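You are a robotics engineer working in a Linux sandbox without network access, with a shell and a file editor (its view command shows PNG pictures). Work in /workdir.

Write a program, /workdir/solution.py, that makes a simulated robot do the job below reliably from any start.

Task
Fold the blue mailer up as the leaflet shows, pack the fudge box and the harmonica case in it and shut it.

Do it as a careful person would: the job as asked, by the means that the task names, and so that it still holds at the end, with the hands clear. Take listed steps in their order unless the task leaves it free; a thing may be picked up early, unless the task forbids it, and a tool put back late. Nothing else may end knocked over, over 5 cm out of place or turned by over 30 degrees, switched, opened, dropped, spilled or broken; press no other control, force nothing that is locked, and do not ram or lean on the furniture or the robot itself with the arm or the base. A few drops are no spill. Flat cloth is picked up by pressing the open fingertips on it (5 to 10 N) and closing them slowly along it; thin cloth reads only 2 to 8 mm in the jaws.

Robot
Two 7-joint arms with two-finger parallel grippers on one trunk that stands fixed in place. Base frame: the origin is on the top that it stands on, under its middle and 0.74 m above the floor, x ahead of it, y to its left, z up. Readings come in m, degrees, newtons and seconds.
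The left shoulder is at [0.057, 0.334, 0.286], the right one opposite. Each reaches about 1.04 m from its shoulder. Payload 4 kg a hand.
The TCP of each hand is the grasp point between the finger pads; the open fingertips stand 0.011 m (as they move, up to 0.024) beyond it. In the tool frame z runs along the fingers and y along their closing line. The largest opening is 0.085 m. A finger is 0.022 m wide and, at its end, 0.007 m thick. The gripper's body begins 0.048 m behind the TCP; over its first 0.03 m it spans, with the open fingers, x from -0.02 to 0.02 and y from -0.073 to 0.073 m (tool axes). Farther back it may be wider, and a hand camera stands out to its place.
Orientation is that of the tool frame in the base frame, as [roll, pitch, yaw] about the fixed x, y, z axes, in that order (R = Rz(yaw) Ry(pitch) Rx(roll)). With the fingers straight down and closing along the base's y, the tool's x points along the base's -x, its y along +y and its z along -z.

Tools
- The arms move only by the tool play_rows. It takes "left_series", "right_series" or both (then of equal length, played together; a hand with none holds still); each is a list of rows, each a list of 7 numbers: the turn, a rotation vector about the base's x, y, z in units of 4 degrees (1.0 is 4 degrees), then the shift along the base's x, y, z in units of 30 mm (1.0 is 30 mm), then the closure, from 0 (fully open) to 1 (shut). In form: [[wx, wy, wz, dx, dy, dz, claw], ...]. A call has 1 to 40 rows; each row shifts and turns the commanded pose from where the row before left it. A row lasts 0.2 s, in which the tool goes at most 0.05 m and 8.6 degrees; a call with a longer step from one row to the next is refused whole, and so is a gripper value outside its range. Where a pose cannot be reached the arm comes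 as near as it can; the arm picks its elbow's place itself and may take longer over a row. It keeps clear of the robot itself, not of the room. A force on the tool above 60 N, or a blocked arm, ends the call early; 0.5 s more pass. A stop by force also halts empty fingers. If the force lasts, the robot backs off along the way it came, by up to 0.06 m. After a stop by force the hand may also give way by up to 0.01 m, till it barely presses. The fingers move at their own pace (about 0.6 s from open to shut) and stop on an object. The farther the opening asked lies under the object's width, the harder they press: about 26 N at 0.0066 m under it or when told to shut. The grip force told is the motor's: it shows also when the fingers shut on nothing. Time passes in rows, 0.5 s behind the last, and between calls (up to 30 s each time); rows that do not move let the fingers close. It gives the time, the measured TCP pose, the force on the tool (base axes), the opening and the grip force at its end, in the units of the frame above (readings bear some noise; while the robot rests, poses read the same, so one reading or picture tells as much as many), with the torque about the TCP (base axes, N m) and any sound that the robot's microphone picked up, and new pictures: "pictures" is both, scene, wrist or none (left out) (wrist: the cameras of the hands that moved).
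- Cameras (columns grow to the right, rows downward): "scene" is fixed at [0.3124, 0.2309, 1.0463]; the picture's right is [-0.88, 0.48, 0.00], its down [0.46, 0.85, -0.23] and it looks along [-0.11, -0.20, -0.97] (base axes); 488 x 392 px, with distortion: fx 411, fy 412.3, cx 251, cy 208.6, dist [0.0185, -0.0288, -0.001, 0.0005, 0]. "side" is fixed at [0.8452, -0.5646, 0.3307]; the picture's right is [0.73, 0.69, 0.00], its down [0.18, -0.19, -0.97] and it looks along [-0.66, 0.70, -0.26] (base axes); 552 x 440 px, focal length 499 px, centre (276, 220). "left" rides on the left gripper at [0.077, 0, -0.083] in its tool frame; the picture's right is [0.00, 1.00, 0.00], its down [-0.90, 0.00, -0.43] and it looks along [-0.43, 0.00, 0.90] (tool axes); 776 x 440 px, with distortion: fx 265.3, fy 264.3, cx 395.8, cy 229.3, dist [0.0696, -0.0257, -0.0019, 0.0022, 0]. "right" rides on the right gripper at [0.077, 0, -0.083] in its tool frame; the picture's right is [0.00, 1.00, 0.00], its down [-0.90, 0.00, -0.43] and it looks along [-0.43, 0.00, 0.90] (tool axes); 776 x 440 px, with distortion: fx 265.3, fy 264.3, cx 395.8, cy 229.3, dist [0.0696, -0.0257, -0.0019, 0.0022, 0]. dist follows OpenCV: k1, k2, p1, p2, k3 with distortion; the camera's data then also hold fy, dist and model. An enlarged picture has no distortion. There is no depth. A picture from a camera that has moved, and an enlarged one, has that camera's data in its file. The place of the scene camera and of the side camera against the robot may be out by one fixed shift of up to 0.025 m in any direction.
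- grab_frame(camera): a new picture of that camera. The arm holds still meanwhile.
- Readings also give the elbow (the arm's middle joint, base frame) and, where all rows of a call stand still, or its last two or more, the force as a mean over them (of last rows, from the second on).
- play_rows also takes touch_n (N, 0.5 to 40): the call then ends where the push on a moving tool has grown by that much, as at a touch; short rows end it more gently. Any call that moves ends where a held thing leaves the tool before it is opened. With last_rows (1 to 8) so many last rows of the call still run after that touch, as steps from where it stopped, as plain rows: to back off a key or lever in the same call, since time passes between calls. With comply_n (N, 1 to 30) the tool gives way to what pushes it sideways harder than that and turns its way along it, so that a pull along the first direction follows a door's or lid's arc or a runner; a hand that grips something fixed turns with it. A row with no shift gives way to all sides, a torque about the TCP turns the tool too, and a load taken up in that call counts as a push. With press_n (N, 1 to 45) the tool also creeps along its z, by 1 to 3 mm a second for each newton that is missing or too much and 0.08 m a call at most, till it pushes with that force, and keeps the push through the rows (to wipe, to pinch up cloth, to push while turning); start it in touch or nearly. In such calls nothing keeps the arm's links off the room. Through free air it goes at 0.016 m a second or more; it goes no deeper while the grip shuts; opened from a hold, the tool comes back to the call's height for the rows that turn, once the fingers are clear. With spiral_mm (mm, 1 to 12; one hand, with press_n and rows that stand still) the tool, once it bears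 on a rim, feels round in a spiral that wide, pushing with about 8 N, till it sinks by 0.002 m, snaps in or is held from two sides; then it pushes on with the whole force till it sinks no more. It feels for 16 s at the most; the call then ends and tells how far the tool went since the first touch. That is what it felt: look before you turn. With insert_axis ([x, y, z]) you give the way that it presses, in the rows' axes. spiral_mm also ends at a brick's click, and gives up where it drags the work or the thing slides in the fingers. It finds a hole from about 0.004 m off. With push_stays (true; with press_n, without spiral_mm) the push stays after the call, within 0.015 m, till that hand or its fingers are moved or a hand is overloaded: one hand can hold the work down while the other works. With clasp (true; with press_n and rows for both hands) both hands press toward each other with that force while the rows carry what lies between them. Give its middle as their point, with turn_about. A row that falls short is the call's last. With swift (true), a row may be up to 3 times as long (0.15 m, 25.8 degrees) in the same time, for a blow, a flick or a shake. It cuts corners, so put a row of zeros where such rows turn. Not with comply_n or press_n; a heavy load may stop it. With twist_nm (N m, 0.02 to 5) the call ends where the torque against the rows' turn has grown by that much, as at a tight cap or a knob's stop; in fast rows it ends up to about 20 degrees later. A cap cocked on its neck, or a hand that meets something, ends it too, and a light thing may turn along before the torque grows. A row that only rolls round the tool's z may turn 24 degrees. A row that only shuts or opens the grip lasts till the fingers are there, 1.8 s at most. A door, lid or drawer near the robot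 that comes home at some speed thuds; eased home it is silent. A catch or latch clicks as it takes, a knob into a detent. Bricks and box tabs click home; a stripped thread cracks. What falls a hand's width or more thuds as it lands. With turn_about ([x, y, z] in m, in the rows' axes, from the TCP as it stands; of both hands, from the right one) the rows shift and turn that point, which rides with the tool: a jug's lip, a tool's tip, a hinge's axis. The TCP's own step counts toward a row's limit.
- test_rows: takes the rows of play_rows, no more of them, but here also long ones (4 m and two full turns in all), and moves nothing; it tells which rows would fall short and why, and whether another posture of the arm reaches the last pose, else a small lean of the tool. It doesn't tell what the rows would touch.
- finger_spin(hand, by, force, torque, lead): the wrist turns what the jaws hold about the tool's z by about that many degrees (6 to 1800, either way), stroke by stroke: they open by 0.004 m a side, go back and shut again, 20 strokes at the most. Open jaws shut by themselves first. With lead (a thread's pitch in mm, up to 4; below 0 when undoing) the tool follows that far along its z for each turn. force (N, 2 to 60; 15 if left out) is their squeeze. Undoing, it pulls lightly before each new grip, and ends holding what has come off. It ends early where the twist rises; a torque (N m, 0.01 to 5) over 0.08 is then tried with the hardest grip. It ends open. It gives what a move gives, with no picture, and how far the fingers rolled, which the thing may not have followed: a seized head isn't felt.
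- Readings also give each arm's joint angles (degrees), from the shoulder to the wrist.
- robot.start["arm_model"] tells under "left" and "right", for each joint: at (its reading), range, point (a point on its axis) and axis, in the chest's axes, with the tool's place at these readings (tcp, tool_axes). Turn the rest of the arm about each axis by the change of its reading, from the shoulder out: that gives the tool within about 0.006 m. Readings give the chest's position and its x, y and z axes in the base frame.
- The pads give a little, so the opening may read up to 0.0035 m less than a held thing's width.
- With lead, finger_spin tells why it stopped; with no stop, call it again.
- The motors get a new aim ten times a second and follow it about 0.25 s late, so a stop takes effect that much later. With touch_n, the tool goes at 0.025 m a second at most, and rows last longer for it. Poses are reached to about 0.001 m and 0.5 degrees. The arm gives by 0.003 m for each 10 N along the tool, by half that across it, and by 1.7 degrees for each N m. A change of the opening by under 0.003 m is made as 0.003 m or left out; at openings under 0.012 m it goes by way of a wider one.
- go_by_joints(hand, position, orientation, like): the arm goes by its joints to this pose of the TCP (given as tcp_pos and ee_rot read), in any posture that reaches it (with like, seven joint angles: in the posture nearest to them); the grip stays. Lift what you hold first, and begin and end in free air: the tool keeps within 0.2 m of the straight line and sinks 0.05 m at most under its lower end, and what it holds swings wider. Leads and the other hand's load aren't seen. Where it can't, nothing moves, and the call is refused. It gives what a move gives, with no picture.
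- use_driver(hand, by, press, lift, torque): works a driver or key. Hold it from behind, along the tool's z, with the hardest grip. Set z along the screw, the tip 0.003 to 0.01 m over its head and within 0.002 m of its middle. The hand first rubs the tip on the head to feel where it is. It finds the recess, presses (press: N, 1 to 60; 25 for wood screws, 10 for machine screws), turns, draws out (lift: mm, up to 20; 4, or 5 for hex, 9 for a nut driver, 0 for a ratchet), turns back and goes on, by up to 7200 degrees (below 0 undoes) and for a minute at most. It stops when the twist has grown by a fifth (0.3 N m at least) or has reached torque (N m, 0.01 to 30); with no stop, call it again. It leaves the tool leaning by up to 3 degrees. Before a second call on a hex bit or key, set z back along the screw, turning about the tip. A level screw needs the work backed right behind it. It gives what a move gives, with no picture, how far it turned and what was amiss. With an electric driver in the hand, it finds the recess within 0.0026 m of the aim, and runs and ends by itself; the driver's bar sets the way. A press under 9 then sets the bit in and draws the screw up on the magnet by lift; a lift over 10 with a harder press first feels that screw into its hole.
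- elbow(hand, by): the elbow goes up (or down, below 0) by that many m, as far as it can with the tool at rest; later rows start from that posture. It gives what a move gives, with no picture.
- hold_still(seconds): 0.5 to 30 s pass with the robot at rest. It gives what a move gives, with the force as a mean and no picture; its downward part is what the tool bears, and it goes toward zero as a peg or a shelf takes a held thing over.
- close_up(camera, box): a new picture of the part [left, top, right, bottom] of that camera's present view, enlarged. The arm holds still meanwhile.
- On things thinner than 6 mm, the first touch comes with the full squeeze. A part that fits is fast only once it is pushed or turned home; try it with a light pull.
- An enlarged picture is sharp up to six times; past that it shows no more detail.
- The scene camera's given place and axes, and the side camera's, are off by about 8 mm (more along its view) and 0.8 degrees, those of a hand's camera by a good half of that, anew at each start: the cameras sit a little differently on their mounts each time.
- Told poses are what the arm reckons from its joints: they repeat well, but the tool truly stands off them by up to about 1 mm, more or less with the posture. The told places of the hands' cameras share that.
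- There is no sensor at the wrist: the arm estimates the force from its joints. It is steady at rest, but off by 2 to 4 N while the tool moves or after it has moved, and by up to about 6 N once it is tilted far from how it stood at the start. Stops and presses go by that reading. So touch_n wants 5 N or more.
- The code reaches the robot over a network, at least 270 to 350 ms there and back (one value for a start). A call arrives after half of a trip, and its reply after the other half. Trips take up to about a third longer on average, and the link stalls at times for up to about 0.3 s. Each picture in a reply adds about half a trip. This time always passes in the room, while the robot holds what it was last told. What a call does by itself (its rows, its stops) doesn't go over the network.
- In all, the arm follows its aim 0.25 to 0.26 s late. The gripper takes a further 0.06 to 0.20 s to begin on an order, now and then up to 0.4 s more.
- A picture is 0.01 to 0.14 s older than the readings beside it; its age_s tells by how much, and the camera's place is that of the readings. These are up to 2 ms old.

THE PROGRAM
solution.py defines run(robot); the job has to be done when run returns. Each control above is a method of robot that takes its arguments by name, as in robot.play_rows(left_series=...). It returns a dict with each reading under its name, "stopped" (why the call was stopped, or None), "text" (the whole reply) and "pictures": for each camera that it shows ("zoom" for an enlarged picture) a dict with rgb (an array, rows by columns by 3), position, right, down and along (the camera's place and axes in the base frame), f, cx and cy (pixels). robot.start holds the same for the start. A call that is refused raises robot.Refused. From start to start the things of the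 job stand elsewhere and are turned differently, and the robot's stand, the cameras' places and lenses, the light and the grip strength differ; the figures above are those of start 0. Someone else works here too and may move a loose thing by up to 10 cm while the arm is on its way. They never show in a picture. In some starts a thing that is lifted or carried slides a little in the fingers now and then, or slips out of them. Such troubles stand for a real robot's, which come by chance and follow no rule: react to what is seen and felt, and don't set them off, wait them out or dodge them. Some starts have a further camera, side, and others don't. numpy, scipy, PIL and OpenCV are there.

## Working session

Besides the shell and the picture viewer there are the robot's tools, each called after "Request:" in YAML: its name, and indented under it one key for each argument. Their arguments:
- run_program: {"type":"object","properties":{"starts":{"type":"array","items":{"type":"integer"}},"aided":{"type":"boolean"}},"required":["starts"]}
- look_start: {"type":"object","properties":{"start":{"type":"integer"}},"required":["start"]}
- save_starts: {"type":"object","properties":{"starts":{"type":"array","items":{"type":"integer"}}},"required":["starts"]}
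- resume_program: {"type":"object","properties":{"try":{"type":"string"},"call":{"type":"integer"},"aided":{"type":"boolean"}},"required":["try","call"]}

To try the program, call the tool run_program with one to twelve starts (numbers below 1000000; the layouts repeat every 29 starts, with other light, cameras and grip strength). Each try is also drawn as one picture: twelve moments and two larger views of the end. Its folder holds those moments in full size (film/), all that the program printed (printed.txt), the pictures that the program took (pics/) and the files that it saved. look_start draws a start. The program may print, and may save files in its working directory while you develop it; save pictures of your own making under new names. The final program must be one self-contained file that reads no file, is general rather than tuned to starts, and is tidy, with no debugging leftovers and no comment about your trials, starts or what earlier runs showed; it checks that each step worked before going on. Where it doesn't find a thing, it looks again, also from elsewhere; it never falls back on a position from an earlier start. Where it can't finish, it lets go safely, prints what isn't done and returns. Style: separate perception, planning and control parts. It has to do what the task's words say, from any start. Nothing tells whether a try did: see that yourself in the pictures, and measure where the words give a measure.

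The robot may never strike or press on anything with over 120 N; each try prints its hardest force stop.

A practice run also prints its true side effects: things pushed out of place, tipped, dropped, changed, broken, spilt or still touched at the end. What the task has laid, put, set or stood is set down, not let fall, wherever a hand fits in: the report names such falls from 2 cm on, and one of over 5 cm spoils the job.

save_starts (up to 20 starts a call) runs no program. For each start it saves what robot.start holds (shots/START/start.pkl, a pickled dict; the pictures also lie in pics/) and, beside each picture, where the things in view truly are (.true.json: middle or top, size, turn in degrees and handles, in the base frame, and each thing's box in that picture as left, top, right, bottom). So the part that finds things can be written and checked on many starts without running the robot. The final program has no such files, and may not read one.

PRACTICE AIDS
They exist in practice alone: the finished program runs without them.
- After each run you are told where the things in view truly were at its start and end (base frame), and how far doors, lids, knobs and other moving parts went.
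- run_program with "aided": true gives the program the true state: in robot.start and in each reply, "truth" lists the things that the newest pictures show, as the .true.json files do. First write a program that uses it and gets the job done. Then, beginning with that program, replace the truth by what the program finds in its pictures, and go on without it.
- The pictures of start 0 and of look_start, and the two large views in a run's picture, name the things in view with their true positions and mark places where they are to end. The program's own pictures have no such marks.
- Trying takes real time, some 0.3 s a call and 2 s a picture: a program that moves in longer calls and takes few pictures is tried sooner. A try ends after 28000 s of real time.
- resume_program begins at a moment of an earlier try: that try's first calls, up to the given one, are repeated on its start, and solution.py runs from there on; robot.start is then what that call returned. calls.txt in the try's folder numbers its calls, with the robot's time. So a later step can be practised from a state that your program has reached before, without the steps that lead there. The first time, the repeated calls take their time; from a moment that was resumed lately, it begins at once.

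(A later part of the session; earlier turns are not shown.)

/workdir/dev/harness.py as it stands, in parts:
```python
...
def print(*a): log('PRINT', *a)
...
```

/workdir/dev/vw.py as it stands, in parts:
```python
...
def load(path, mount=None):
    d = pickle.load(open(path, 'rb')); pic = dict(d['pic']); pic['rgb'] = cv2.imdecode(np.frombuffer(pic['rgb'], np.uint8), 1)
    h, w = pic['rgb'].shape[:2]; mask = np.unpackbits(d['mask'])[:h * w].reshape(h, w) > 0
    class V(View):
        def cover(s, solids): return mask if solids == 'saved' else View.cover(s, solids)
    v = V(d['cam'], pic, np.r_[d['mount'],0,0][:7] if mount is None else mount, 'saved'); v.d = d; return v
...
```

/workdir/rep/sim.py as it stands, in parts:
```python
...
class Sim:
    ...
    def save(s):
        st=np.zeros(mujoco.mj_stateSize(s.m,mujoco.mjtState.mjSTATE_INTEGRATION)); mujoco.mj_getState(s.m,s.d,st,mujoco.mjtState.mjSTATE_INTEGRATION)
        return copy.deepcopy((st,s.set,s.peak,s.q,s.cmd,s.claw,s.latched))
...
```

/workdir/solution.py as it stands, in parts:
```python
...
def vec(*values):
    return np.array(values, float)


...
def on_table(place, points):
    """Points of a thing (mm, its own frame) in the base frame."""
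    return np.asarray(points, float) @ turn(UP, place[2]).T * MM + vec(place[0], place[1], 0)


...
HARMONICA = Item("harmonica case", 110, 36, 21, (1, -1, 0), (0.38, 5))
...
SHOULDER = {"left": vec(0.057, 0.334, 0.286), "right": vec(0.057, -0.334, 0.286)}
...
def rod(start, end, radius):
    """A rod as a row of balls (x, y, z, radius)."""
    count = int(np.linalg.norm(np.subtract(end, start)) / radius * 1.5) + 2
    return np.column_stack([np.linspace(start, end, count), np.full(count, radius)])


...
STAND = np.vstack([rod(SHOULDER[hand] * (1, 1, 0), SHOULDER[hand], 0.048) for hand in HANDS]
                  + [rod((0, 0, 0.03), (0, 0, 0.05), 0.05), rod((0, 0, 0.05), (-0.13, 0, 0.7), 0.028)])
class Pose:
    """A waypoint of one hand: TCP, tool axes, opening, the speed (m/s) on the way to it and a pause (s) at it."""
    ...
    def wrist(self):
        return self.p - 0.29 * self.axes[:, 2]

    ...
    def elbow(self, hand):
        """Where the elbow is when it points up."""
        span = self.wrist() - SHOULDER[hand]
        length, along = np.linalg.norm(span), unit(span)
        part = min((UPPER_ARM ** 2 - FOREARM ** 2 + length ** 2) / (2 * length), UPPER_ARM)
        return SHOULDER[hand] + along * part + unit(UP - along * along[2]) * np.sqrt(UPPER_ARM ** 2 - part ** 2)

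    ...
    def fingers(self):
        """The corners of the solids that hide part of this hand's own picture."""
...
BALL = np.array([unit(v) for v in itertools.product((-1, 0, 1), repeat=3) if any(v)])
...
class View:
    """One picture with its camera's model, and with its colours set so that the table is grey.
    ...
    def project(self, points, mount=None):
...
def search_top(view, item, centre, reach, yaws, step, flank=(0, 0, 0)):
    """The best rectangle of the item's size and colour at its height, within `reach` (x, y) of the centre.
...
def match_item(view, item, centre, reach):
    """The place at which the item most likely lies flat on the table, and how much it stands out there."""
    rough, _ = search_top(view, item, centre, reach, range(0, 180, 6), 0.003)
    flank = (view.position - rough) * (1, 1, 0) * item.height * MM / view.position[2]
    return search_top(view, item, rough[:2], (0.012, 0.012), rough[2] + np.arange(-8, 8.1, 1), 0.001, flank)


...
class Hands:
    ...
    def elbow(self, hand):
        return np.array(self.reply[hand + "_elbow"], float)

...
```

```bash
cd /workdir && sed -n 1,80p runs/074_start318/calls.txt | cut -c1-170; python3 - <<'E'
from PIL import Image, ImageDraw
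names=['006_left','022_left','029_left','041_left','049_left','057_left','063_left','065_left','069_left']
W,H=582,330
im=Image.new('RGB',(W*3,H*3))
for i,n in enumerate(names):
    p=Image.open(f'runs/074_start318/pics/{n}.png').convert('RGB').resize((W,H))
    ImageDraw.Draw(p).text((5,5),n,fill=(255,255,0))
    im.paste(p,((i%3)*W,(i//3)*H))
im.save('v/a.png')
E
```

```text
1 9.4 s go_by_joints
2 14.6 s go_by_joints
3 17.7 s play_rows
4 18.0 s grab_frame
5 18.5 s grab_frame
6 21.7 s play_rows
7 21.9 s grab_frame
8 22.4 s grab_frame
9 25.6 s play_rows
10 26.0 s grab_frame
11 26.5 s grab_frame
12 49.4 s play_rows
13 49.7 s grab_frame
14 50.1 s grab_frame
15 51.3 s play_rows
16 64.3 s play_rows
17 64.7 s grab_frame
18 65.2 s grab_frame
19 68.3 s play_rows
20 81.8 s play_rows
21 82.1 s test_rows
22 86.0 s play_rows
23 86.3 s grab_frame
24 89.0 s play_rows
25 91.0 s play_rows
26 93.1 s play_rows
27 97.3 s play_rows
28 98.7 s play_rows
29 101.6 s play_rows
30 105.5 s play_rows
31 109.6 s play_rows
32 109.9 s grab_frame
33 110.4 s grab_frame
34 115.0 s play_rows
35 117.8 s play_rows
36 123.6 s play_rows
37 127.8 s play_rows
38 128.2 s grab_frame
39 128.6 s grab_frame
40 132.1 s play_rows
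41 134.1 s play_rows
42 138.8 s play_rows
43 139.8 s play_rows
44 140.2 s grab_frame
45 140.7 s grab_frame
46 144.9 s play_rows
47 145.2 s test_rows
48 149.7 s play_rows
49 150.0 s grab_frame
50 151.6 s play_rows
51 151.9 s grab_frame
52 157.0 s play_rows
53 161.2 s play_rows
54 161.5 s grab_frame
55 162.0 s grab_frame
56 163.9 s play_rows
57 171.2 s play_rows
58 171.5 s grab_frame
59 172.0 s grab_frame
60 175.8 s play_rows
61 183.2 s play_rows
62 184.1 s play_rows
63 186.2 s play_rows
64 187.2 s play_rows
65 188.2 s play_rows
66 188.5 s grab_frame
67 188.9 s grab_frame
68 195.6 s go_by_joints
69 197.1 s go_by_joints
70 200.1 s play_rows
71 200.5 s grab_frame
72 201.0 s grab_frame
73 204.2 s play_rows
74 204.5 s grab_frame
75 205.0 s grab_frame
76 208.2 s play_rows
77 208.6 s grab_frame
78 209.0 s grab_frame
79 230.2 s play_rows
80 230.5 s grab_frame
```

View /workdir/v/a.png

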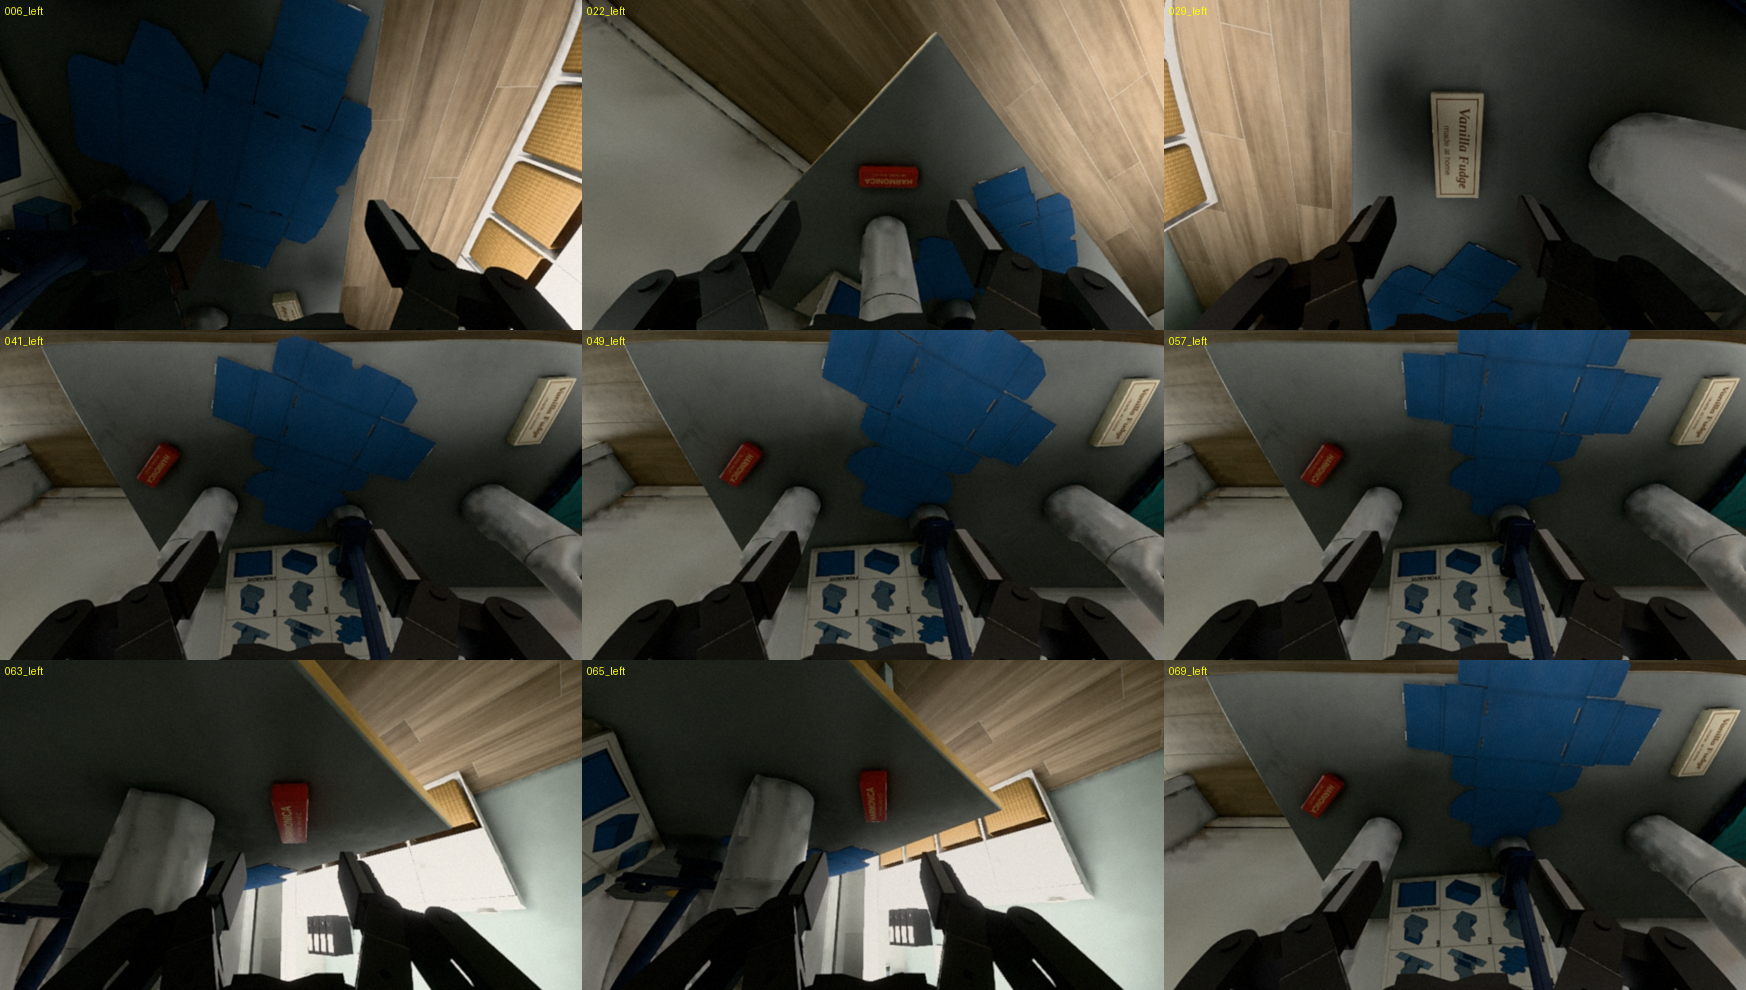

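```bash
cd /workdir && cat src/c*.py | sed -n 1,260p; cat runs/074_start318/pics/063_left.json; ls dev; ls runs/074_start318
```

```text
# ================================================================================================ planning
# The paths with which a hand takes hold of the mailer and lets it go, and the thickness that it pinches.
Hold = namedtuple("Hold", "take leave thickness", defaults=[None])
# A way of shifting an item. The yaw of its two places is the heading of the grip.
Way = namedtuple("Way", "hand stand lean place goal path")


def interpolate(hand, start, path):
    """The poses that the hand passes, one for each row. It never rolls across the last joint's stop."""
    def heading(pose):
        return bearing(pose.wrist() - SHOULDER[hand]) + pose.roll(hand)

    steps = []
    for goal in (pose.within_reach(hand) for pose in path):
        shift, widening = goal.p - start.p, goal.opening - start.opening
        spin = np.degrees(Rotation.from_matrix(goal.axes @ start.axes.T).as_rotvec())
        if abs(spin[2]) > 60 and abs(heading(goal) - heading(start) - spin[2]) > 180:
            spin -= 360 * unit(spin)
        count = max(np.linalg.norm(shift) / min(0.2 * goal.speed, 0.049), np.linalg.norm(spin) / 8.4,
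                    abs(widening) / min(0.2 * goal.speed, 0.03))
        count = max(1, int(np.ceil(count - 1e-6)))
        for part in np.arange(1, count + 1) / count:
            axes = Rotation.from_rotvec(np.radians(spin * part)).as_matrix() @ start.axes
            steps.append(Pose(start.p + shift * part, axes, start.opening + widening * part, speed=1.0))
        steps += steps[-1:] * round(goal.pause / 0.2)
        start = goal
    return steps


class Side:
    """Waypoints of one hand in the frame of a thing; for the right hand x is mirrored, so x points to the hand's own side."""

    def __init__(self, place, hand="left"):
        self.place, self.hand = place, hand
        self.axes = turn(UP, place[2]) @ np.diag([SIGN[hand], 1.0, 1.0])

    def points(self, points):
        return on_table(self.place, np.multiply(points, (SIGN[self.hand], 1, 1)))

    def patch(self, xs, ys, z=0):
        return self.points(level_grid(np.linspace(*xs, 6), np.linspace(*ys, 6), z))

    def at(self, p, camera=FRONT, forward=0.0, outward=0.0, opening=0.0, finger=None, speed=200, pause=0.0):
        """The tool points down with its camera toward `camera`, and its wrist leans forward and outward by these angles.
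        At p is the middle of the fingertips, or the pad's edge of the finger on side `finger`. Lengths are in mm."""
        lean = turn(OUT, forward) @ turn(BACK, outward)
        z, x = self.axes @ lean @ -UP, self.axes @ lean @ camera
        axes = np.column_stack([x, np.cross(z, x), z])
        offset = vec(0, 0, tip_reach(opening * MM))
        if finger is not None:
            offset[1] = np.sign(axes[:, 1] @ self.axes @ finger) * opening * MM / 2
        return Pose(self.points(p) - axes @ offset, axes, opening * MM, speed * MM, pause)


def hand_beside(place):
    return "left" if place[1] > 0 else "right"


# ---- where the hands wait and look from
def survey_pose(hand, number=0):
    """High over the table: 0, 1 and 2 look at its middle in different ways, 3 at its far end on this side."""
    side = Side(vec(0.27, 0, 90), hand)
    return (side.at((140, 0, 340), forward=10, opening=85), side.at((160, 20, 240), IN, opening=85), over_flap(side),
            side.at((520, 50, 260), compass(-45), opening=85))[number]


def aside(hand):
    return Side(vec(0.27, 0, 90), hand).at((650, 0, 300), compass(-45), opening=85)


def waiting(side):
    return side.at((180, -70, 200), forward=10, opening=85)


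def over_flap(side):
    return side.at((135, 0, 200), OUT, opening=85)


def before_flap(side):
    return side.at((200, -130, 150), compass(-45), opening=85)


# ---- where the work is done
def work_place(edge):
    """Between the arms and well before the post, with most of the base on the table."""
    return vec(min(0.27, edge - 0.02), 0.01, 90)


def rim_margin(place, edge):
    """How far the rim of the front wall lies inside the table's edge, where the finger lifts it."""
    return edge - on_table(place, (40, FRONT_OUTLINE[0][1], 0))[0]


def opening_place(edge):
    """Where the front wall is lifted: with its rim well on the table or clear beyond it."""
    place = work_place(edge)
    margin = rim_margin(place, edge)
    return place + vec(margin - (min(margin, -0.028) if margin < 0.005 else max(margin, 0.038)), 0, 0)


def is_ready(place, edge):
    return is_near(place, opening_place(edge), 0.025, 10) and not -0.015 < rim_margin(place, edge) < 0.025


def swinging_place(edge):
    """Where the back wall is creased: only that wall has to lie on the table."""
    return work_place(edge + 0.055)


def drawn_out(edge):
    """Where the lid is out from under the post: farther forward or, if the table ends too soon for that, beside it."""
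    return vec(0.34, 0.01, 90) if edge > 0.3 else vec(edge + 0.04, 0.135, 90)


class Room:
    """The part of the table that the blank and the fingers pass over on the way from one place to the work place."""
    STEP, ORIGIN = 0.002, vec(-0.4, -0.8)

    def __init__(self, place, edge):
        ready, work = opening_place(edge), work_place(edge)
        out = drawn_out(edge)
        stops = [place, vec(*ready[:2], place[2]), ready, work, swinging_place(edge), out, vec(out[0], *work[1:])]
        shapes = [on_table(between, BLANK) for start, end in zip(stops, stops[1:]) for between in np.linspace(start, end, 20)]
        shapes += [on_table(work, [(-x, -y, 0), (x, -y, 0), (x, y, 0), (-x, y, 0)]) for x, y in ((250, 60), (175, 120))]
        free = np.ones((600, 800), np.uint8)
        for shape in shapes:
            cv2.fillPoly(free, [self.cells(shape)[:, ::-1].copy()], 0)
        self.distance = cv2.distanceTransform(free, cv2.DIST_L2, 5) * self.STEP

    def cells(self, points):
        return np.clip(np.round((points[..., :2] - self.ORIGIN) / self.STEP), 0, (599, 799)).astype(np.int32)

    def gap(self, item, place):
        top = level_grid(np.linspace(-0.5, 0.5, 13) * item.length, np.linspace(-0.5, 0.5, 3) * item.width, 0)
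        return self.distance[tuple(self.cells(on_table(place, top)).reshape(-1, 2).T)].min()


def parking_places(hand, edge):
    """Places before this hand's column, about lengthwise toward it, the handiest first."""
    for y, twist in itertools.product((0.32, 0.35, 0.38, 0.41, 0.44), (0, 25, -25)):
        place = vec(min(0.265, edge - 0.045), SIGN[hand] * y, 0)
        yield vec(*place[:2], bearing(place - SHOULDER[hand]) + twist)


def staging_place(side):
    """Beside the box, far enough from the shoulder for an upright grip."""
    return vec(*side.points((170, 2, 0))[:2], side.place[2] - 90)


# ---- holding the mailer
def press(side, spot, force=35, high=0.12, **stance):
    """Comes down on the card and bears on it."""
    pose = side.at((*spot, CARD), **stance)
    return [pose.at_height(high), pose.at_height(0.012, pause=0.2), pose.at_height(0.002 - force / STIFFNESS, speed=0.04, pause=0.2)]


def press_hold(side, spot, **stance):
    path = press(side, spot, **stance)
    return Hold(path, [path[0], waiting(side)])


def hold_base(side):
    return press_hold(side, (0, 38), force=32, camera=BACK, forward=-12, opening=85)


def hold_flap(side):
    return press_hold(side, (202, 15), forward=15)


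def hold_flap_root(side):
    return press_hold(side, (100, 12), high=0.1, forward=15, opening=60)


def hold_between_ears(side):
    """Like hold_flap_root, but it leaves the front wall room to be bent far over."""
    stance = dict(forward=6, opening=60)
    way = [side.at(p, **stance) for p in ((140, -10, 130), (95, 0, 100), (95, 0, 30), (95, 24, 20))]
    return Hold(way + press(side, (95, 24), high=0.02, **stance), way[::-1] + [waiting(side)])


def hold_ears(side):
    """Draws each ear in, which sets its wall upright, then pinches both and bears down."""
    def at(y, z, opening, x=85.5, **pace):
        return side.at((x, y, z), forward=22, opening=opening, **pace)

    grip = dict(speed=100, pause=0.8)
    back = [at(20, 110, 50, 90), at(20, 28, 50, 90), at(20, 28, 0, **grip), at(13, 12, 0, speed=40, pause=0.8), at(13, 12, 30, **grip)]
    front = [at(-12, 28, 30), at(-12, 28, 0, **grip), at(-4, 12, 0, speed=40, pause=0.8), at(-4, 12, 30, **grip)]
    both = [at(6, 12, 30, speed=60, pause=0.6), at(6, 12, 0, **grip), at(6, -3, 0, speed=40)]
    return Hold(back + front + both, [at(6, 8, 0, pause=0.6), at(6, 8, 30, **grip), at(6, 108, 30)], CARD)


def hold_side_wall(side):
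    def at(y, z, opening, **pace):
        return side.at((85, y, z), forward=24, opening=opening, **pace)

    return Hold([side.at((110, -60, 130), forward=24, opening=35), at(-28, 85, 35), at(-8, 44, 35, speed=80),
                 at(-8, 44, 0, speed=60, pause=0.6), at(-8, 39, 0, speed=30)],
                [at(-8, 43, 0), at(-8, 43, 35, speed=80, pause=0.6), at(-30, 90, 35), side.at((140, -70, 140), forward=25), waiting(side)],
                3 * CARD)


def slide_box(hand, place, goal):
    """Takes the box along by the side wall that this hand pinches."""
    stops = np.linspace(place, place + vec(*(goal - place)[:2], wrap(goal[2] - place[2])), 4)
    return [hold_side_wall(Side(stop, hand)).take[-1].shifted(0.004 * UP, speed=0.05, pause=0.2) for stop in stops]


def hold_rim(side):
    """Bears on the side wall's top, clear of the closing lid."""
    def at(z, **pace):
        return side.at((92, 8, z), compass(-30), forward=30, outward=20, **pace)

    return Hold([at(120), at(78), at(56, speed=30)], [at(78, speed=60), at(120), waiting(side)])


def drag(place, edge):
    """For each hand that takes part, the paths down onto the flat blank and on with it toward the opening place.
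    Fingertips slip on card for about half the way, so they aim beyond it. Turning takes both hands."""
    goal = opening_place(edge)
    error = vec(*(goal - place)[:2], wrap(goal[2] - place[2]))
    far = np.hypot(*error[:2]) > 0.03
    stroke = 1.7 * error * (1, 1, 0 if far else 1)
    stroke /= max(1, np.hypot(*stroke[:2]) / 0.15, abs(stroke[2]) / 35)
    paths = {}
    for hand in [OTHER[hand_beside(place)]] if far else HANDS:
        spot = (0 if far else 105, max(0, (goal[0] - edge) / MM + 55))
        poses = [press(Side(place + part * stroke, hand), spot, force=14, high=0.06, forward=10) for part in np.linspace(-0.25, 0.75, 5)]
        paths[hand] = poses[0], [down.shifted(speed=0.06) for _, _, down in poses[1:]] + [poses[-1][-1], poses[-1][0]]
    return paths


# ---- front and back wall
def lift_front(side):
    """One finger bears against the front wall's rim and takes it up along its arc."""
    def rim(angle, radius, dz=0, **pace):
        return side.at((40, -54 - radius * cos(angle), radius * sin(angle) + dz), OUT, forward=6, opening=55, finger=FRONT, **pace)

    return ([rim(0, 72, 60), rim(0, 72, 12, pause=0.6), rim(0, 72, -2.5, speed=30), rim(0, 57, -2.5, speed=20)]
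            + [rim(angle, 57, dz, speed=40) for angle, dz in ((5, -2.5), (15, -2), (30, -2))]
            + [rim(50, 57, -2, speed=40, pause=1.0), rim(35, 62), rim(25, 80), rim(25, 80, 50)])


def bend_front(side, farthest, pause):
    """The shut fingers get behind the raised front wall and bend it over."""
    def at(angle, radius=50, dz=0, **pace):
        return side.at((30, -62 - radius * cos(angle), radius * sin(angle) + 1 + dz), forward=20, **pace)

    over = [at(*stop, speed=55) for stop in ((20, 58), (35, 54), (50, 52), (70, 50), (90, 50), (105, 50), (120, 50), (130, 50))]
    rest = 0.5 * farthest - 10
    back = [at(angle, 52, speed=80) for angle in np.linspace(farthest - 10, rest, 5)]
    return [at(20, 85, 50), at(9, 80), at(9, 68, pause=0.6)] + over + [at(farthest, speed=30, pause=pause)] + back + [at(rest, 52, 70)]


def front_grip(side, opening=0, lean=0, up=38, tilt=0, **pace):
    """Pinches the front wall `up` mm above its foot, while the base is tilted about the back wall's crease."""
    p = (45, 54 - 108 * cos(tilt) - up * sin(lean), 108 * sin(tilt) + up * cos(lean) + 1.5)
    return side.at(p, OUT, forward=lean, opening=opening, **pace)
{"position": [0.0196, 0.5938, 0.1265], "right": [0.7432, 0.669, -0.0003], "down": [0.2878, -0.3193, 0.9029], "along": [0.604, -0.6712, -0.4298], "f": 265.3, "cx": 395.8, "cy": 229.3, "fy": 264.3, "dist": [0.0696, -0.0257, -0.0019, 0.0022, 0], "model": "radial", "age_s": 0.112}boxres.py
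cal.py
cal2.py
cal3.py
col.py
devlib.py
e1.py
e10.py
e11.py
e2.py
e3.py
e4.py
e5.py
e6.py
e7.py
e8.py
e9.py
ears.py
ends.py
harness.py
l21.py
lib0.py
m2.py
margins.py
mkseat.sh
plan.py
plan2.py
plan3.py
pt.py
reg.py
retry.py
retry2.py
retry3.py
rollA.py
s1.py
s2.py
s2_v1.py
seat.py
t1.py
t2.py
tmp.py
tops.py
vis0.py
vw.py
x.py
x1.py
x2.py
x_shut.py
x_slide.py
calls.txt
film
film.png
pics
printed.txt
solution.py
```

```bash
cd /workdir && cat src/c*.py | sed -n 380,512p; cat dev/devlib.py; cat dev/reg.py | head -80
```

```text
def bend_wing(side):
    def at(p, forward, outward, **pace):
        return side.at(p, compass(-45), forward, outward, **pace)

    def wing(fold, lid, forward, outward, **pace):
        p = (77 + 42 * cos(fold) + 11 * sin(fold), *on_lid(lid, 50, 11 * cos(fold) - 42 * sin(fold)))
        return at(p, forward, outward, **pace)

    way = ((0, 0, 28, 25), (20, 8, 28, 25), (45, 8, 28, 23), (70, 4, 28, 20), (95, 0, 30, 18), (120, -4, 32, 16), (145, -8, 32, 15))
    return ([at((165, 0, 130), 28, 22), at((165, 85, 120), 28, 25), at((122, 85, 118), 28, 25, speed=80, pause=0.6)]
            + [wing(*stop, speed=60) for stop in way] + [wing(176, -20, 32, 15, speed=40, pause=3.8)]
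            + [wing(*stop, speed=80) for stop in way[:2:-1]] + [at((140, -30, 130), 28, 15)])


def crease_tuck(side):
    """The path to the pinch on the tuck, and the one that bends it over while the lid leans back."""
    def at(lid, fold, opening=0, distance=25, **pace):
        return side.at((35, *on_tuck(lid, fold, distance)), IN, lid + fold, 15, opening, **pace)

    return ([side.at((120, -10, 260), compass(-120), forward=10, opening=60), at(-8, 0, 60, 90), at(-8, 0, 60, speed=80),
             at(-8, 0, speed=60, pause=0.6)],
            [at(lid, fold, speed=60) for lid, fold in np.linspace((-8, 0), (-42, 108), 9)[1:]] + [at(-42, 108, pause=3.8)]
            + [at(lid, fold, speed=80) for lid, fold in np.linspace((-42, 108), (-24, 62), 4)[1:]]
            + [at(-24, 62, 40, speed=80, pause=0.6), at(-24, 62, 40, 90), side.at((170, -40, 240), forward=15, opening=40)])


def close_lid(side):
    """One finger brings the lid down; the other bends the tuck under and leads it in behind the front wall."""
    def one(lid, distance, forward=0, opening=85, dz=0, **pace):
        y, z = on_lid(lid, distance, CARD / 2)
        return side.at((28, y, z + dz), IN, forward, 12, opening, BACK, **pace)

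    def both(lid, fold, distance, down_tuck, speed):
        span = on_lid(lid, distance, CARD / 2) - on_tuck(lid, fold, down_tuck, CARD / 2)
        return one(lid, distance, bearing(span), np.linalg.norm(span), speed=speed)

    return ([side.at((120, -10, 260), compass(-120), opening=85), one(-38, 112, dz=80), one(-38, 112, speed=80, pause=0.6)]
            + [one(lid, distance, speed=80) for lid, distance in ((-20, 95), (0, 92), (15, 90), (30, 88))]
            + [one(42, 86, -8, speed=60), one(52, 84, -10, speed=60), one(52, 84, -10, 55, speed=60, pause=0.8)]
            + [both(52, *stop, 40) for stop in ((68, 80, 40), (85, 72, 40), (100, 65, 39), (110, 62, 38))]
            + [both(52, 110, 62, 38, 40).shifted(pause=0.8)]
            + [both(*stop, 30) for stop in ((57, 109, 62, 34), (63, 107, 63, 28), (71, 103, 66, 21))]
            + [both(71, 103, 66, 21, 30).shifted(pause=0.8), one(73, 68, 10, 65, speed=40), one(78, 78, 5, 75, speed=40),
               one(84, 85, 0, 75, speed=40), one(90, 85, 0, 75, -2, speed=20, pause=3.8), one(90, 85, 0, 75, 15, speed=30),
               one(90, 85, 0, 75, 90), waiting(side)])


def push_back(side, distance):
    """The open fingers push the shut box toward the robot by its front wall."""
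    def at(y, z, **pace):
        return side.at((0, y, z), forward=25, opening=85, **pace)

    return [at(-130, 150), at(-100, 18), at(-78, 18, speed=60), at(distance / MM - 70, 18, speed=30, pause=0.4),
            at(-100, 18), at(-130, 150)]


# ---- the items
def item_grip(item, place, lean, gap=-6, dz=0, back=0, **pace):
    """Fingers on the item's long sides, `gap` mm wider than it; the wrist leans toward the item's heading.
    A far lean, which an item close to the shoulder needs, takes it nearer to that end."""
    tips = (np.clip(4 * (lean - 33), 0, 30), 0, dz + (3 + 11 * sin(lean) if lean else 12))
    pose = Side(place).at(tips, OUT, outward=lean, opening=item.width + gap, **pace)
    return pose.shifted(-pose.axes[:, 2] * back * MM, pause=pose.pause)


def over_item(item, place, lean):
    return item_grip(item, place, lean, 22, back=110)


def carry(item, place, goal, lean, edge):
    """Low over the table, round the column of the arm on that side."""
    column = SHOULDER[hand_beside(goal)]

    def polar(place):
        offset = place[:2] - column[:2]
        return vec(np.linalg.norm(offset), bearing(offset), place[2])

    start, end = polar(place), polar(goal)
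    end[2] = start[2] + end[1] - start[1] + wrap(end[2] - end[1] - start[2] + start[1])
    way = []
    for radius, angle, yaw in np.linspace(start, end, 9):
        x, y, _ = column + radius * compass(angle)
        way.append(vec(min(x, max(edge - 0.03, place[0], goal[0])), y, yaw))
    return [item_grip(item, where, lean, dz=15, speed=80) for where in way]


def item_balls(item, place):
    reach = (item.length - item.width) / 2 + 5
    return rod(*on_table(place, [(-reach, 0, 0), (reach, 0, 0)]), (item.width / 2 + 3) * MM)


def box_balls(place):
    """The room that the folded box takes with its lid open."""
    lines = [(68, y, 48, 23) for y in (-35, -12, 12, 35)] + [(50, 50, 110, 45), (50, 85, 160, 45), (45, 80, 200, 45)]
    return np.vstack([rod(*on_table(place, [(-x, y, z), (x, y, z)]), radius * MM) for x, y, z, radius in lines])


def is_passable(hand, poses, obstacles):
    for pose in poses:
        elbow = pose.elbow(hand)
        balls = np.vstack([pose.balls(), rod(elbow, pose.wrist(), 0.048), rod(elbow, (elbow + SHOULDER[hand]) / 2, 0.05)])
        gap = np.min(cdist(balls[:, :3], obstacles[:, :3]) - balls[:, 3:] - obstacles[:, 3])
        if gap < 0.006 or not LEAST_SPAN + 0.006 < np.linalg.norm(pose.wrist() - SHOULDER[hand]) < MOST_SPAN or abs(pose.roll(hand)) > 150:
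            return False
    return True


def arm_balls(hand, pose):
    return np.vstack([rod(SHOULDER[hand], pose.elbow(hand), 0.06), rod(pose.elbow(hand), pose.wrist(), 0.06), pose.balls()])


def ways_to_shift(stands, item, place, goal, edge, obstacles):
    """The ways in which the item can be taken to the goal, the most upright grips first.
    `stands` has for each hand that may do it the poses of both hands beforehand."""
    for lean, hand, turns in itertools.product(range(0, 49, 3), stands, itertools.product((0, 180), repeat=2)):
        here, there = (vec(*where[:2], wrap(where[2] + half_turn)) for where, half_turn in zip((place, goal), turns))
        path = [over_item(item, here, lean), item_grip(item, here, lean, 22), *carry(item, here, there, lean, edge),
                item_grip(item, there, lean), over_item(item, there, lean)]
        around = np.vstack([obstacles, arm_balls(OTHER[hand], stands[hand][OTHER[hand]])])
        if is_passable(hand, path, around) and is_passable(hand, interpolate(hand, stands[hand][hand], path[:1]), around):
            yield Way(hand, stands[hand], lean, here, there, path)


def into_box(side, item, place, depth):
    """The paths that bring the item over the box, down into it till the fingertips are at height `depth`, and the hand out again."""
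    def at(z, y=0, gap=-6, **pace):
        return side.at((0, y, z), IN, opening=item.width + gap, **pace)

    return ([item_grip(item, place, 0, dz=103, speed=100), side.at((110, -25, 115), compass(-120), opening=item.width - 6, speed=100),
             at(115, -20, speed=100), at(80, -6, speed=80)],
            [at(depth + 8, speed=60), at(depth, speed=30)],
            [at(depth, gap=4, speed=40, pause=0.8), at(80, -6, 4, speed=80), at(120, -30, 4), waiting(side)])


# ---- development harness
import builtins
AIMS=globals().get('AIMS')
from PIL import Image
np.set_printoptions(precision=4, suppress=True, linewidth=200)
def log(*a):
    with open('log.txt','a') as f: builtins.print(*a,file=f)
class Dev(Hands):
    def __init__(s,robot):
        Hands.__init__(s,robot); s.truth={}; s.seen=[]; s.n=0; s.sim=type(robot).__name__=='Sim'; s.shots=[]; s.cam='side' if s.sim or 'side' in robot.start['pictures'] or AIMS and not globals().get('NOSIDE') else 'scene'; s.heard(robot.start); s.prev={}
    def heard(s,r):
        s.n+=1; t=r.get('truth')
        if not s.sim and 'time' in r:
            if s.n==1 and r['time']>1 and AIMS: s.aim={h:Pose(np.array(a[0]),np.array(a[1]),a[2]) for h,a in AIMS.items()}; log('aims restored')
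            with open('aims.txt','a') as f: builtins.print({r['time']:{h:(a.p.tolist(),a.axes.tolist(),float(a.opening)) for h,a in s.aim.items()}},file=f)
        if t:
            t=t['things'] if isinstance(t,dict) else t
            for x in t: s.truth[x['name'].replace('blue mailer ','')]=x
            s.seen=[x['name'].replace('blue mailer ','') for x in t]
        ex=[l for l in r.get('text','').split('\n') if l and not l.startswith(('time:','left_','right_','chest ','left joints','right joints','stopped in','stops so far'))]
        if ex and s.n>1 and 'left_tcp_pos' in r: log('   TXT',' / '.join(ex)[:300])
        if r.get('stopped'):
            log('   STOP',r['stopped'][:90])
            if 'force' in r['stopped'] and not P.get('go_on'): s.reply=r; P['go_on']=1; s.show('stopped',(30,30,.45),all=True); raise Trouble('force stop')
    def place(s):
        m=s.truth['blue mailer']; return (m['centre'][0],m['centre'][1],m['yaw'])
    def sides(s,place=None): place=place or s.place(); return Side(place,1),Side(place,-1)
    def do(s,side,path,other=None,**kw):
        o='left' if side.hand=='right' else 'right'; return s.move(**{side.hand:path,o:other},**kw)
    def show(s,tag='',view=None,all=False):
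        if not s.sim:
            if view: s.snap(tag,half=(view[2] if isinstance(view,tuple) and len(view)>2 else 0.36)*0.45)
            else: s.heard(s.robot.grab_frame(camera=s.cam))
        m=s.truth['blue mailer']; ab=lambda n:''.join(w[0] for w in n.split()).upper() if ' ' in n else n
        A={ab(n):s.truth[n]['now'] for n in sorted(s.seen) if 'now' in s.truth[n]}
        ch={k:v for k,v in A.items() if abs(v-s.prev.get(k,0))>1.4 or (all and abs(v)>1.4)}; s.prev.update(ch)
        F=' '.join(h[0]+str(np.round(s.force(h)).astype(int).tolist()).replace(' ','') for h in HANDS)
        log(f"{tag} t={s.reply['time']:.0f} M={','.join(str(round(x*1000)) for x in m['centre'])}/{m['yaw']:.0f}/{m.get('tilt')} "+' '.join(f'{k}={v:.0f}' for k,v in ch.items()),F)
        if s.sim:
            r=s.robot
            log('      ',' '.join(f'{k}={v:.0f}' for k,v in r.touch.items()),'| !',' '.join(f'{k}={v:.0f}' for k,v in r.warn.items()),'|',' '.join(f'{n}:{a:.0f}..{c:.0f}' for n,a,c in zip(r.names,r.lo,r.hi) if n in P.get('span',()) and c-a>4)); r.reset_log()
            for v in ([view] if isinstance(view,tuple) else view or []): s.shots.append((tag,r.draw(*v)))
    def snap(s,tag,cam=None,half=0.17,at=(0,0,70)):
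        cam=cam or s.cam
        if not hasattr(s,'cams'): s.cams={}
        if cam not in s.cams: s.cams[cam]=s.robot.grab_frame(camera=cam)['pictures'][cam]
        p=s.cams[cam]; d=Side(s.place(),1).point(at)-p['position']; z=d@p['along']; u=p['cx']+p['f']*(d@p['right'])/z; v=p['cy']+p['f']*(d@p['down'])/z; h=p['f']*half/z
        H,W=p['rgb'].shape[:2]; box=[int(max(0,u-h)),int(max(0,v-h*0.8)),int(min(W,u+h)),int(min(H,v+h*0.8))]
        r=s.robot.close_up(camera=cam,box=box); s.heard(r); s.shots.append(0); Image.fromarray(r['pictures']['zoom']['rgb']).save(f'z{len(s.shots):02d}_{tag}.png'.replace(' ','_'))
    def joints(s):
        log('   q',[np.round(s.reply[h+'_joint angles']).astype(int).tolist() for h in HANDS])
P=globals().get('P',{})
def park(b):
    """Both hands to a known posture."""
    L,R=Side((0.24,0,90),1),Side((0.24,0,90),-1)
    for S in (L,R):
        q=b.reply[S.hand+'_joint angles']; goal=S.at((200,-90,200),camera=IN,opening=85)
        if abs(q[2])>100 or abs(q[0])>90: b.go_by_joints(S.hand,goal,[20,15,-10,110,5,55,20])
    b.move(left=[L.at((170,-80,190),camera=FRONT,opening=85)],right=[R.at((170,-80,190),camera=FRONT,opening=85)]); b.joints()
"""offline regression of the perception on saved views"""
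import os; os.environ['OMP_NUM_THREADS']='1'; os.environ['OPENBLAS_NUM_THREADS']='1'
exec(open('/workdir/dev/vw.py').read().split("if __name__")[0])
import re, warnings; warnings.simplefilter('ignore'); cv2.setNumThreads(1)
from multiprocessing import Pool
def e3(p,T,per=360):
    e=p-T; e[2]=(e[2]+per/2)%per-per/2; return e*(1000,1000,1)
f3=lambda e:'(%.0f,%.0f,%.0f)'%tuple(e)
def one(folder):
    V=[load(f) for f in sorted(glob.glob(folder+'/view*.pkl'))]; out=[os.path.basename(folder)]
    mounts={h:np.zeros(7) for h in HANDS}; S=V[:6]
    for v in S: v.mount=mounts[v.camera]
    sights=[(v,flat_edges(HALF_BLANK)) for v in S]; r,_=fit_place(sights,search_blank(S),.02); p,sh=fit_place(sights,r,.016,True)
    for v in V[6:]: v.mount=mounts.get(v.camera,v.mount)
    edge=table_edge(S[4:]); out.append(f'B{f3(e3(p,tpose(S[5],"blue mailer")))}{sh:.2f} e{edge*1000:.0f}')
    if 'i' in MODE:
      for item in ITEMS:
        T=tpose(S[5],item.name); c=[]
        for v in S[2:]:
            c.append(match_item(v,item,((edge-.05)/2,0),((edge+.05)/2,.56)))
        p,s=max(c,key=lambda a:a[1]); bad=[s for q,s in c if np.hypot(*(q-T)[:2])>.02]
        out.append(f'{item.name[0]}{s:.2f}{f3(e3(p,T,180))}x{max(bad+[0]):.2f}')
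    F,Bx,I,N,St,Ba=[],[],[],[],[],[]
    for k,v in enumerate(V if 'I' not in MODE else []):
        M=tpose(v,'blue mailer'); tag=v.d['tag']
        if v.d['place'] is None or v.camera not in HANDS: continue
        side=Side(v.d['place'],v.camera); at=lambda pose: np.linalg.norm(v.d['poses'][v.camera]['p']-pose.p)<.012
        T=v.d['truth']; nm=OTHER[v.camera]+' outer wall'
        if at(over_flap(side)) and not re.search('laying|wing',tag) and abs(T[nm].get('now',0))<3:
            s=[(v,flat_edges(FLAP_OUTLINE,[SIGN[v.camera]]))]; p,sh=fit_place(s,search_near(s,v.d['place'],.024),.006); F.append((*e3(p,M),sh))
            if 'front wall' in tag: Ba.append(v.blue_share(side.patch((88,110),(-101,-95))))
            if 'back wall up' in tag: Ba.append(v.blue_share(side.patch((88,110),(92,98))))
            if 'rolling' in tag: Ba+= [v.blue_share(side.patch((98,114),ys)) for ys in ((-74,-64),(64,74))]
        if at(waiting(side)) and v.camera=='left' and k+1<len(V) and re.search('wing|pack|shut',tag):
            s=[(w,box_edges(w,v.d['place'])) for w in V[k:k+2]]; p,sh=fit_place(s,search_near(s,v.d['place'],.04),.006); Bx.append((*e3(p,M),sh)); out+=['[%.0f,%.0f,%.0f %.2f]'%Bx[-1]]*('b' in MODE)
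            if 'shut' in tag and k+2==len(V): St=[stray_blue(w,p) for w in V[k:k+2]]
    for l in open(folder+'/log.txt'):
        m=re.match(r'     (fudge|harmo) (\S+).* v(\d+):',l)
        if m and l.count(' v')==1:
            item=FUDGE if m.group(1)=='fudge' else HARMONICA; v=V[int(m.group(3))-1]; T=tpose(v,item.name)
            if np.hypot(*(T-tpose(v,'blue mailer'))[:2])<.03 or 'i' not in MODE: continue
            p,c=match_item(v,item,T[:2],(.11,.11)); I.append((*e3(p,T,180),c))
    for v in (V if 'I' not in MODE else []):
        if 'packing' in v.d['tag'] and np.linalg.norm(v.d['poses'][v.camera]['p'][:2]-v.d['place'][:2])<.03:
            N.append('%.2f/%.2f'%tuple(share_inside(v,i,v.d['place']) for i in ITEMS))
    for n,A in (('flap',F),('box',Bx),('item',I)):
        if A: A=np.array(A); out.append(f'{n}({A[:,0].mean():.1f};{np.abs(A[:,0]).max():.1f},{np.abs(A[:,1]).max():.1f},{np.abs(A[:,2]).max():.1f}){A[:,3].min():.2f}')
    out+=N+['s%.3f'%max(St+[0]),'b%.2f'%max(Ba+[0])]
    return ' '.join(out)
MODE=sys.argv[1]
if __name__=='__main__':
    fs=sorted(f for a in sys.argv[2:] for f in glob.glob('/workdir/runs/'+a))
    with Pool(os.cpu_count()) as P:
        for l in P.imap(one,fs): print(l,flush=True)
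```

```bash
cd /workdir && cat > dev/f318.py <<'E'
import json,sys,warnings; warnings.simplefilter('ignore')
exec(open('/workdir/solution.py').read())
from PIL import Image
np.set_printoptions(precision=3,suppress=True)
def pose_of(pic):
    A=np.array([pic['right'],pic['down'],pic['along']],float)
    C=np.array([[0,1,0],[-.903,0,-.43],[-.43,0,.903]])
    R=A.T@C; return Pose(np.array(pic['position'])-R@vec(.077,0,-.083),R,0.058)
for n in ('063_left','065_left'):
    pic=json.load(open(f'runs/074_start318/pics/{n}.json')); pic['rgb']=np.array(Image.open(f'runs/074_start318/pics/{n}.png').convert('RGB'))
    pose=pose_of(pic); hand='left'; el=pose.elbow(hand)
    balls=[STAND,rod(SHOULDER[hand],el,.05),rod(el,pose.wrist(),.05)]
    hidden=pose.fingers()+[b[:3]+BALL*b[3] for b in np.vstack(balls)]
    v=View('left',pic,np.zeros(7),hidden)
    T=vec(.165,.432,134)
    print(n,'lean',np.degrees(np.arccos(-pose.axes[2,2])),match_item(v,HARMONICA,T[:2],(.11,.11)), search_top(v,HARMONICA,T[:2],(.11,.11),range(0,180,6),.003))
    img=np.nan_to_num(v.rgb,nan=0).clip(0,255).astype(np.uint8).copy()
    for z in (0,21):
        uv=v.project(on_table(T,[(-55,-18,z),(55,-18,z),(55,18,z),(-55,18,z)]))
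        cv2.polylines(img,[np.round(uv).astype(np.int32)],True,(0,255,0) if z else (0,120,255),1)
    Image.fromarray(img).save(f'v/{n}.png')
a=Image.new('RGB',(776*2,440)); a.paste(Image.open('v/063_left.png'),(0,0)); a.paste(Image.open('v/065_left.png'),(776,0)); a.save('v/a.png')
E
python3 dev/f318.py
```

```text
063_left lean 39.07182916844635 (array([  0.148,   0.441, 128.   ]), np.float64(0.1092139388361662)) (array([  0.137,   0.45 , 120.   ]), np.float64(0.09888741177863698))
065_left lean 39.03428916207505 (array([  0.151,   0.437, 134.   ]), np.float64(0.1933656586310317)) (array([  0.139,   0.447, 126.   ]), np.float64(0.1183481772203638))
```

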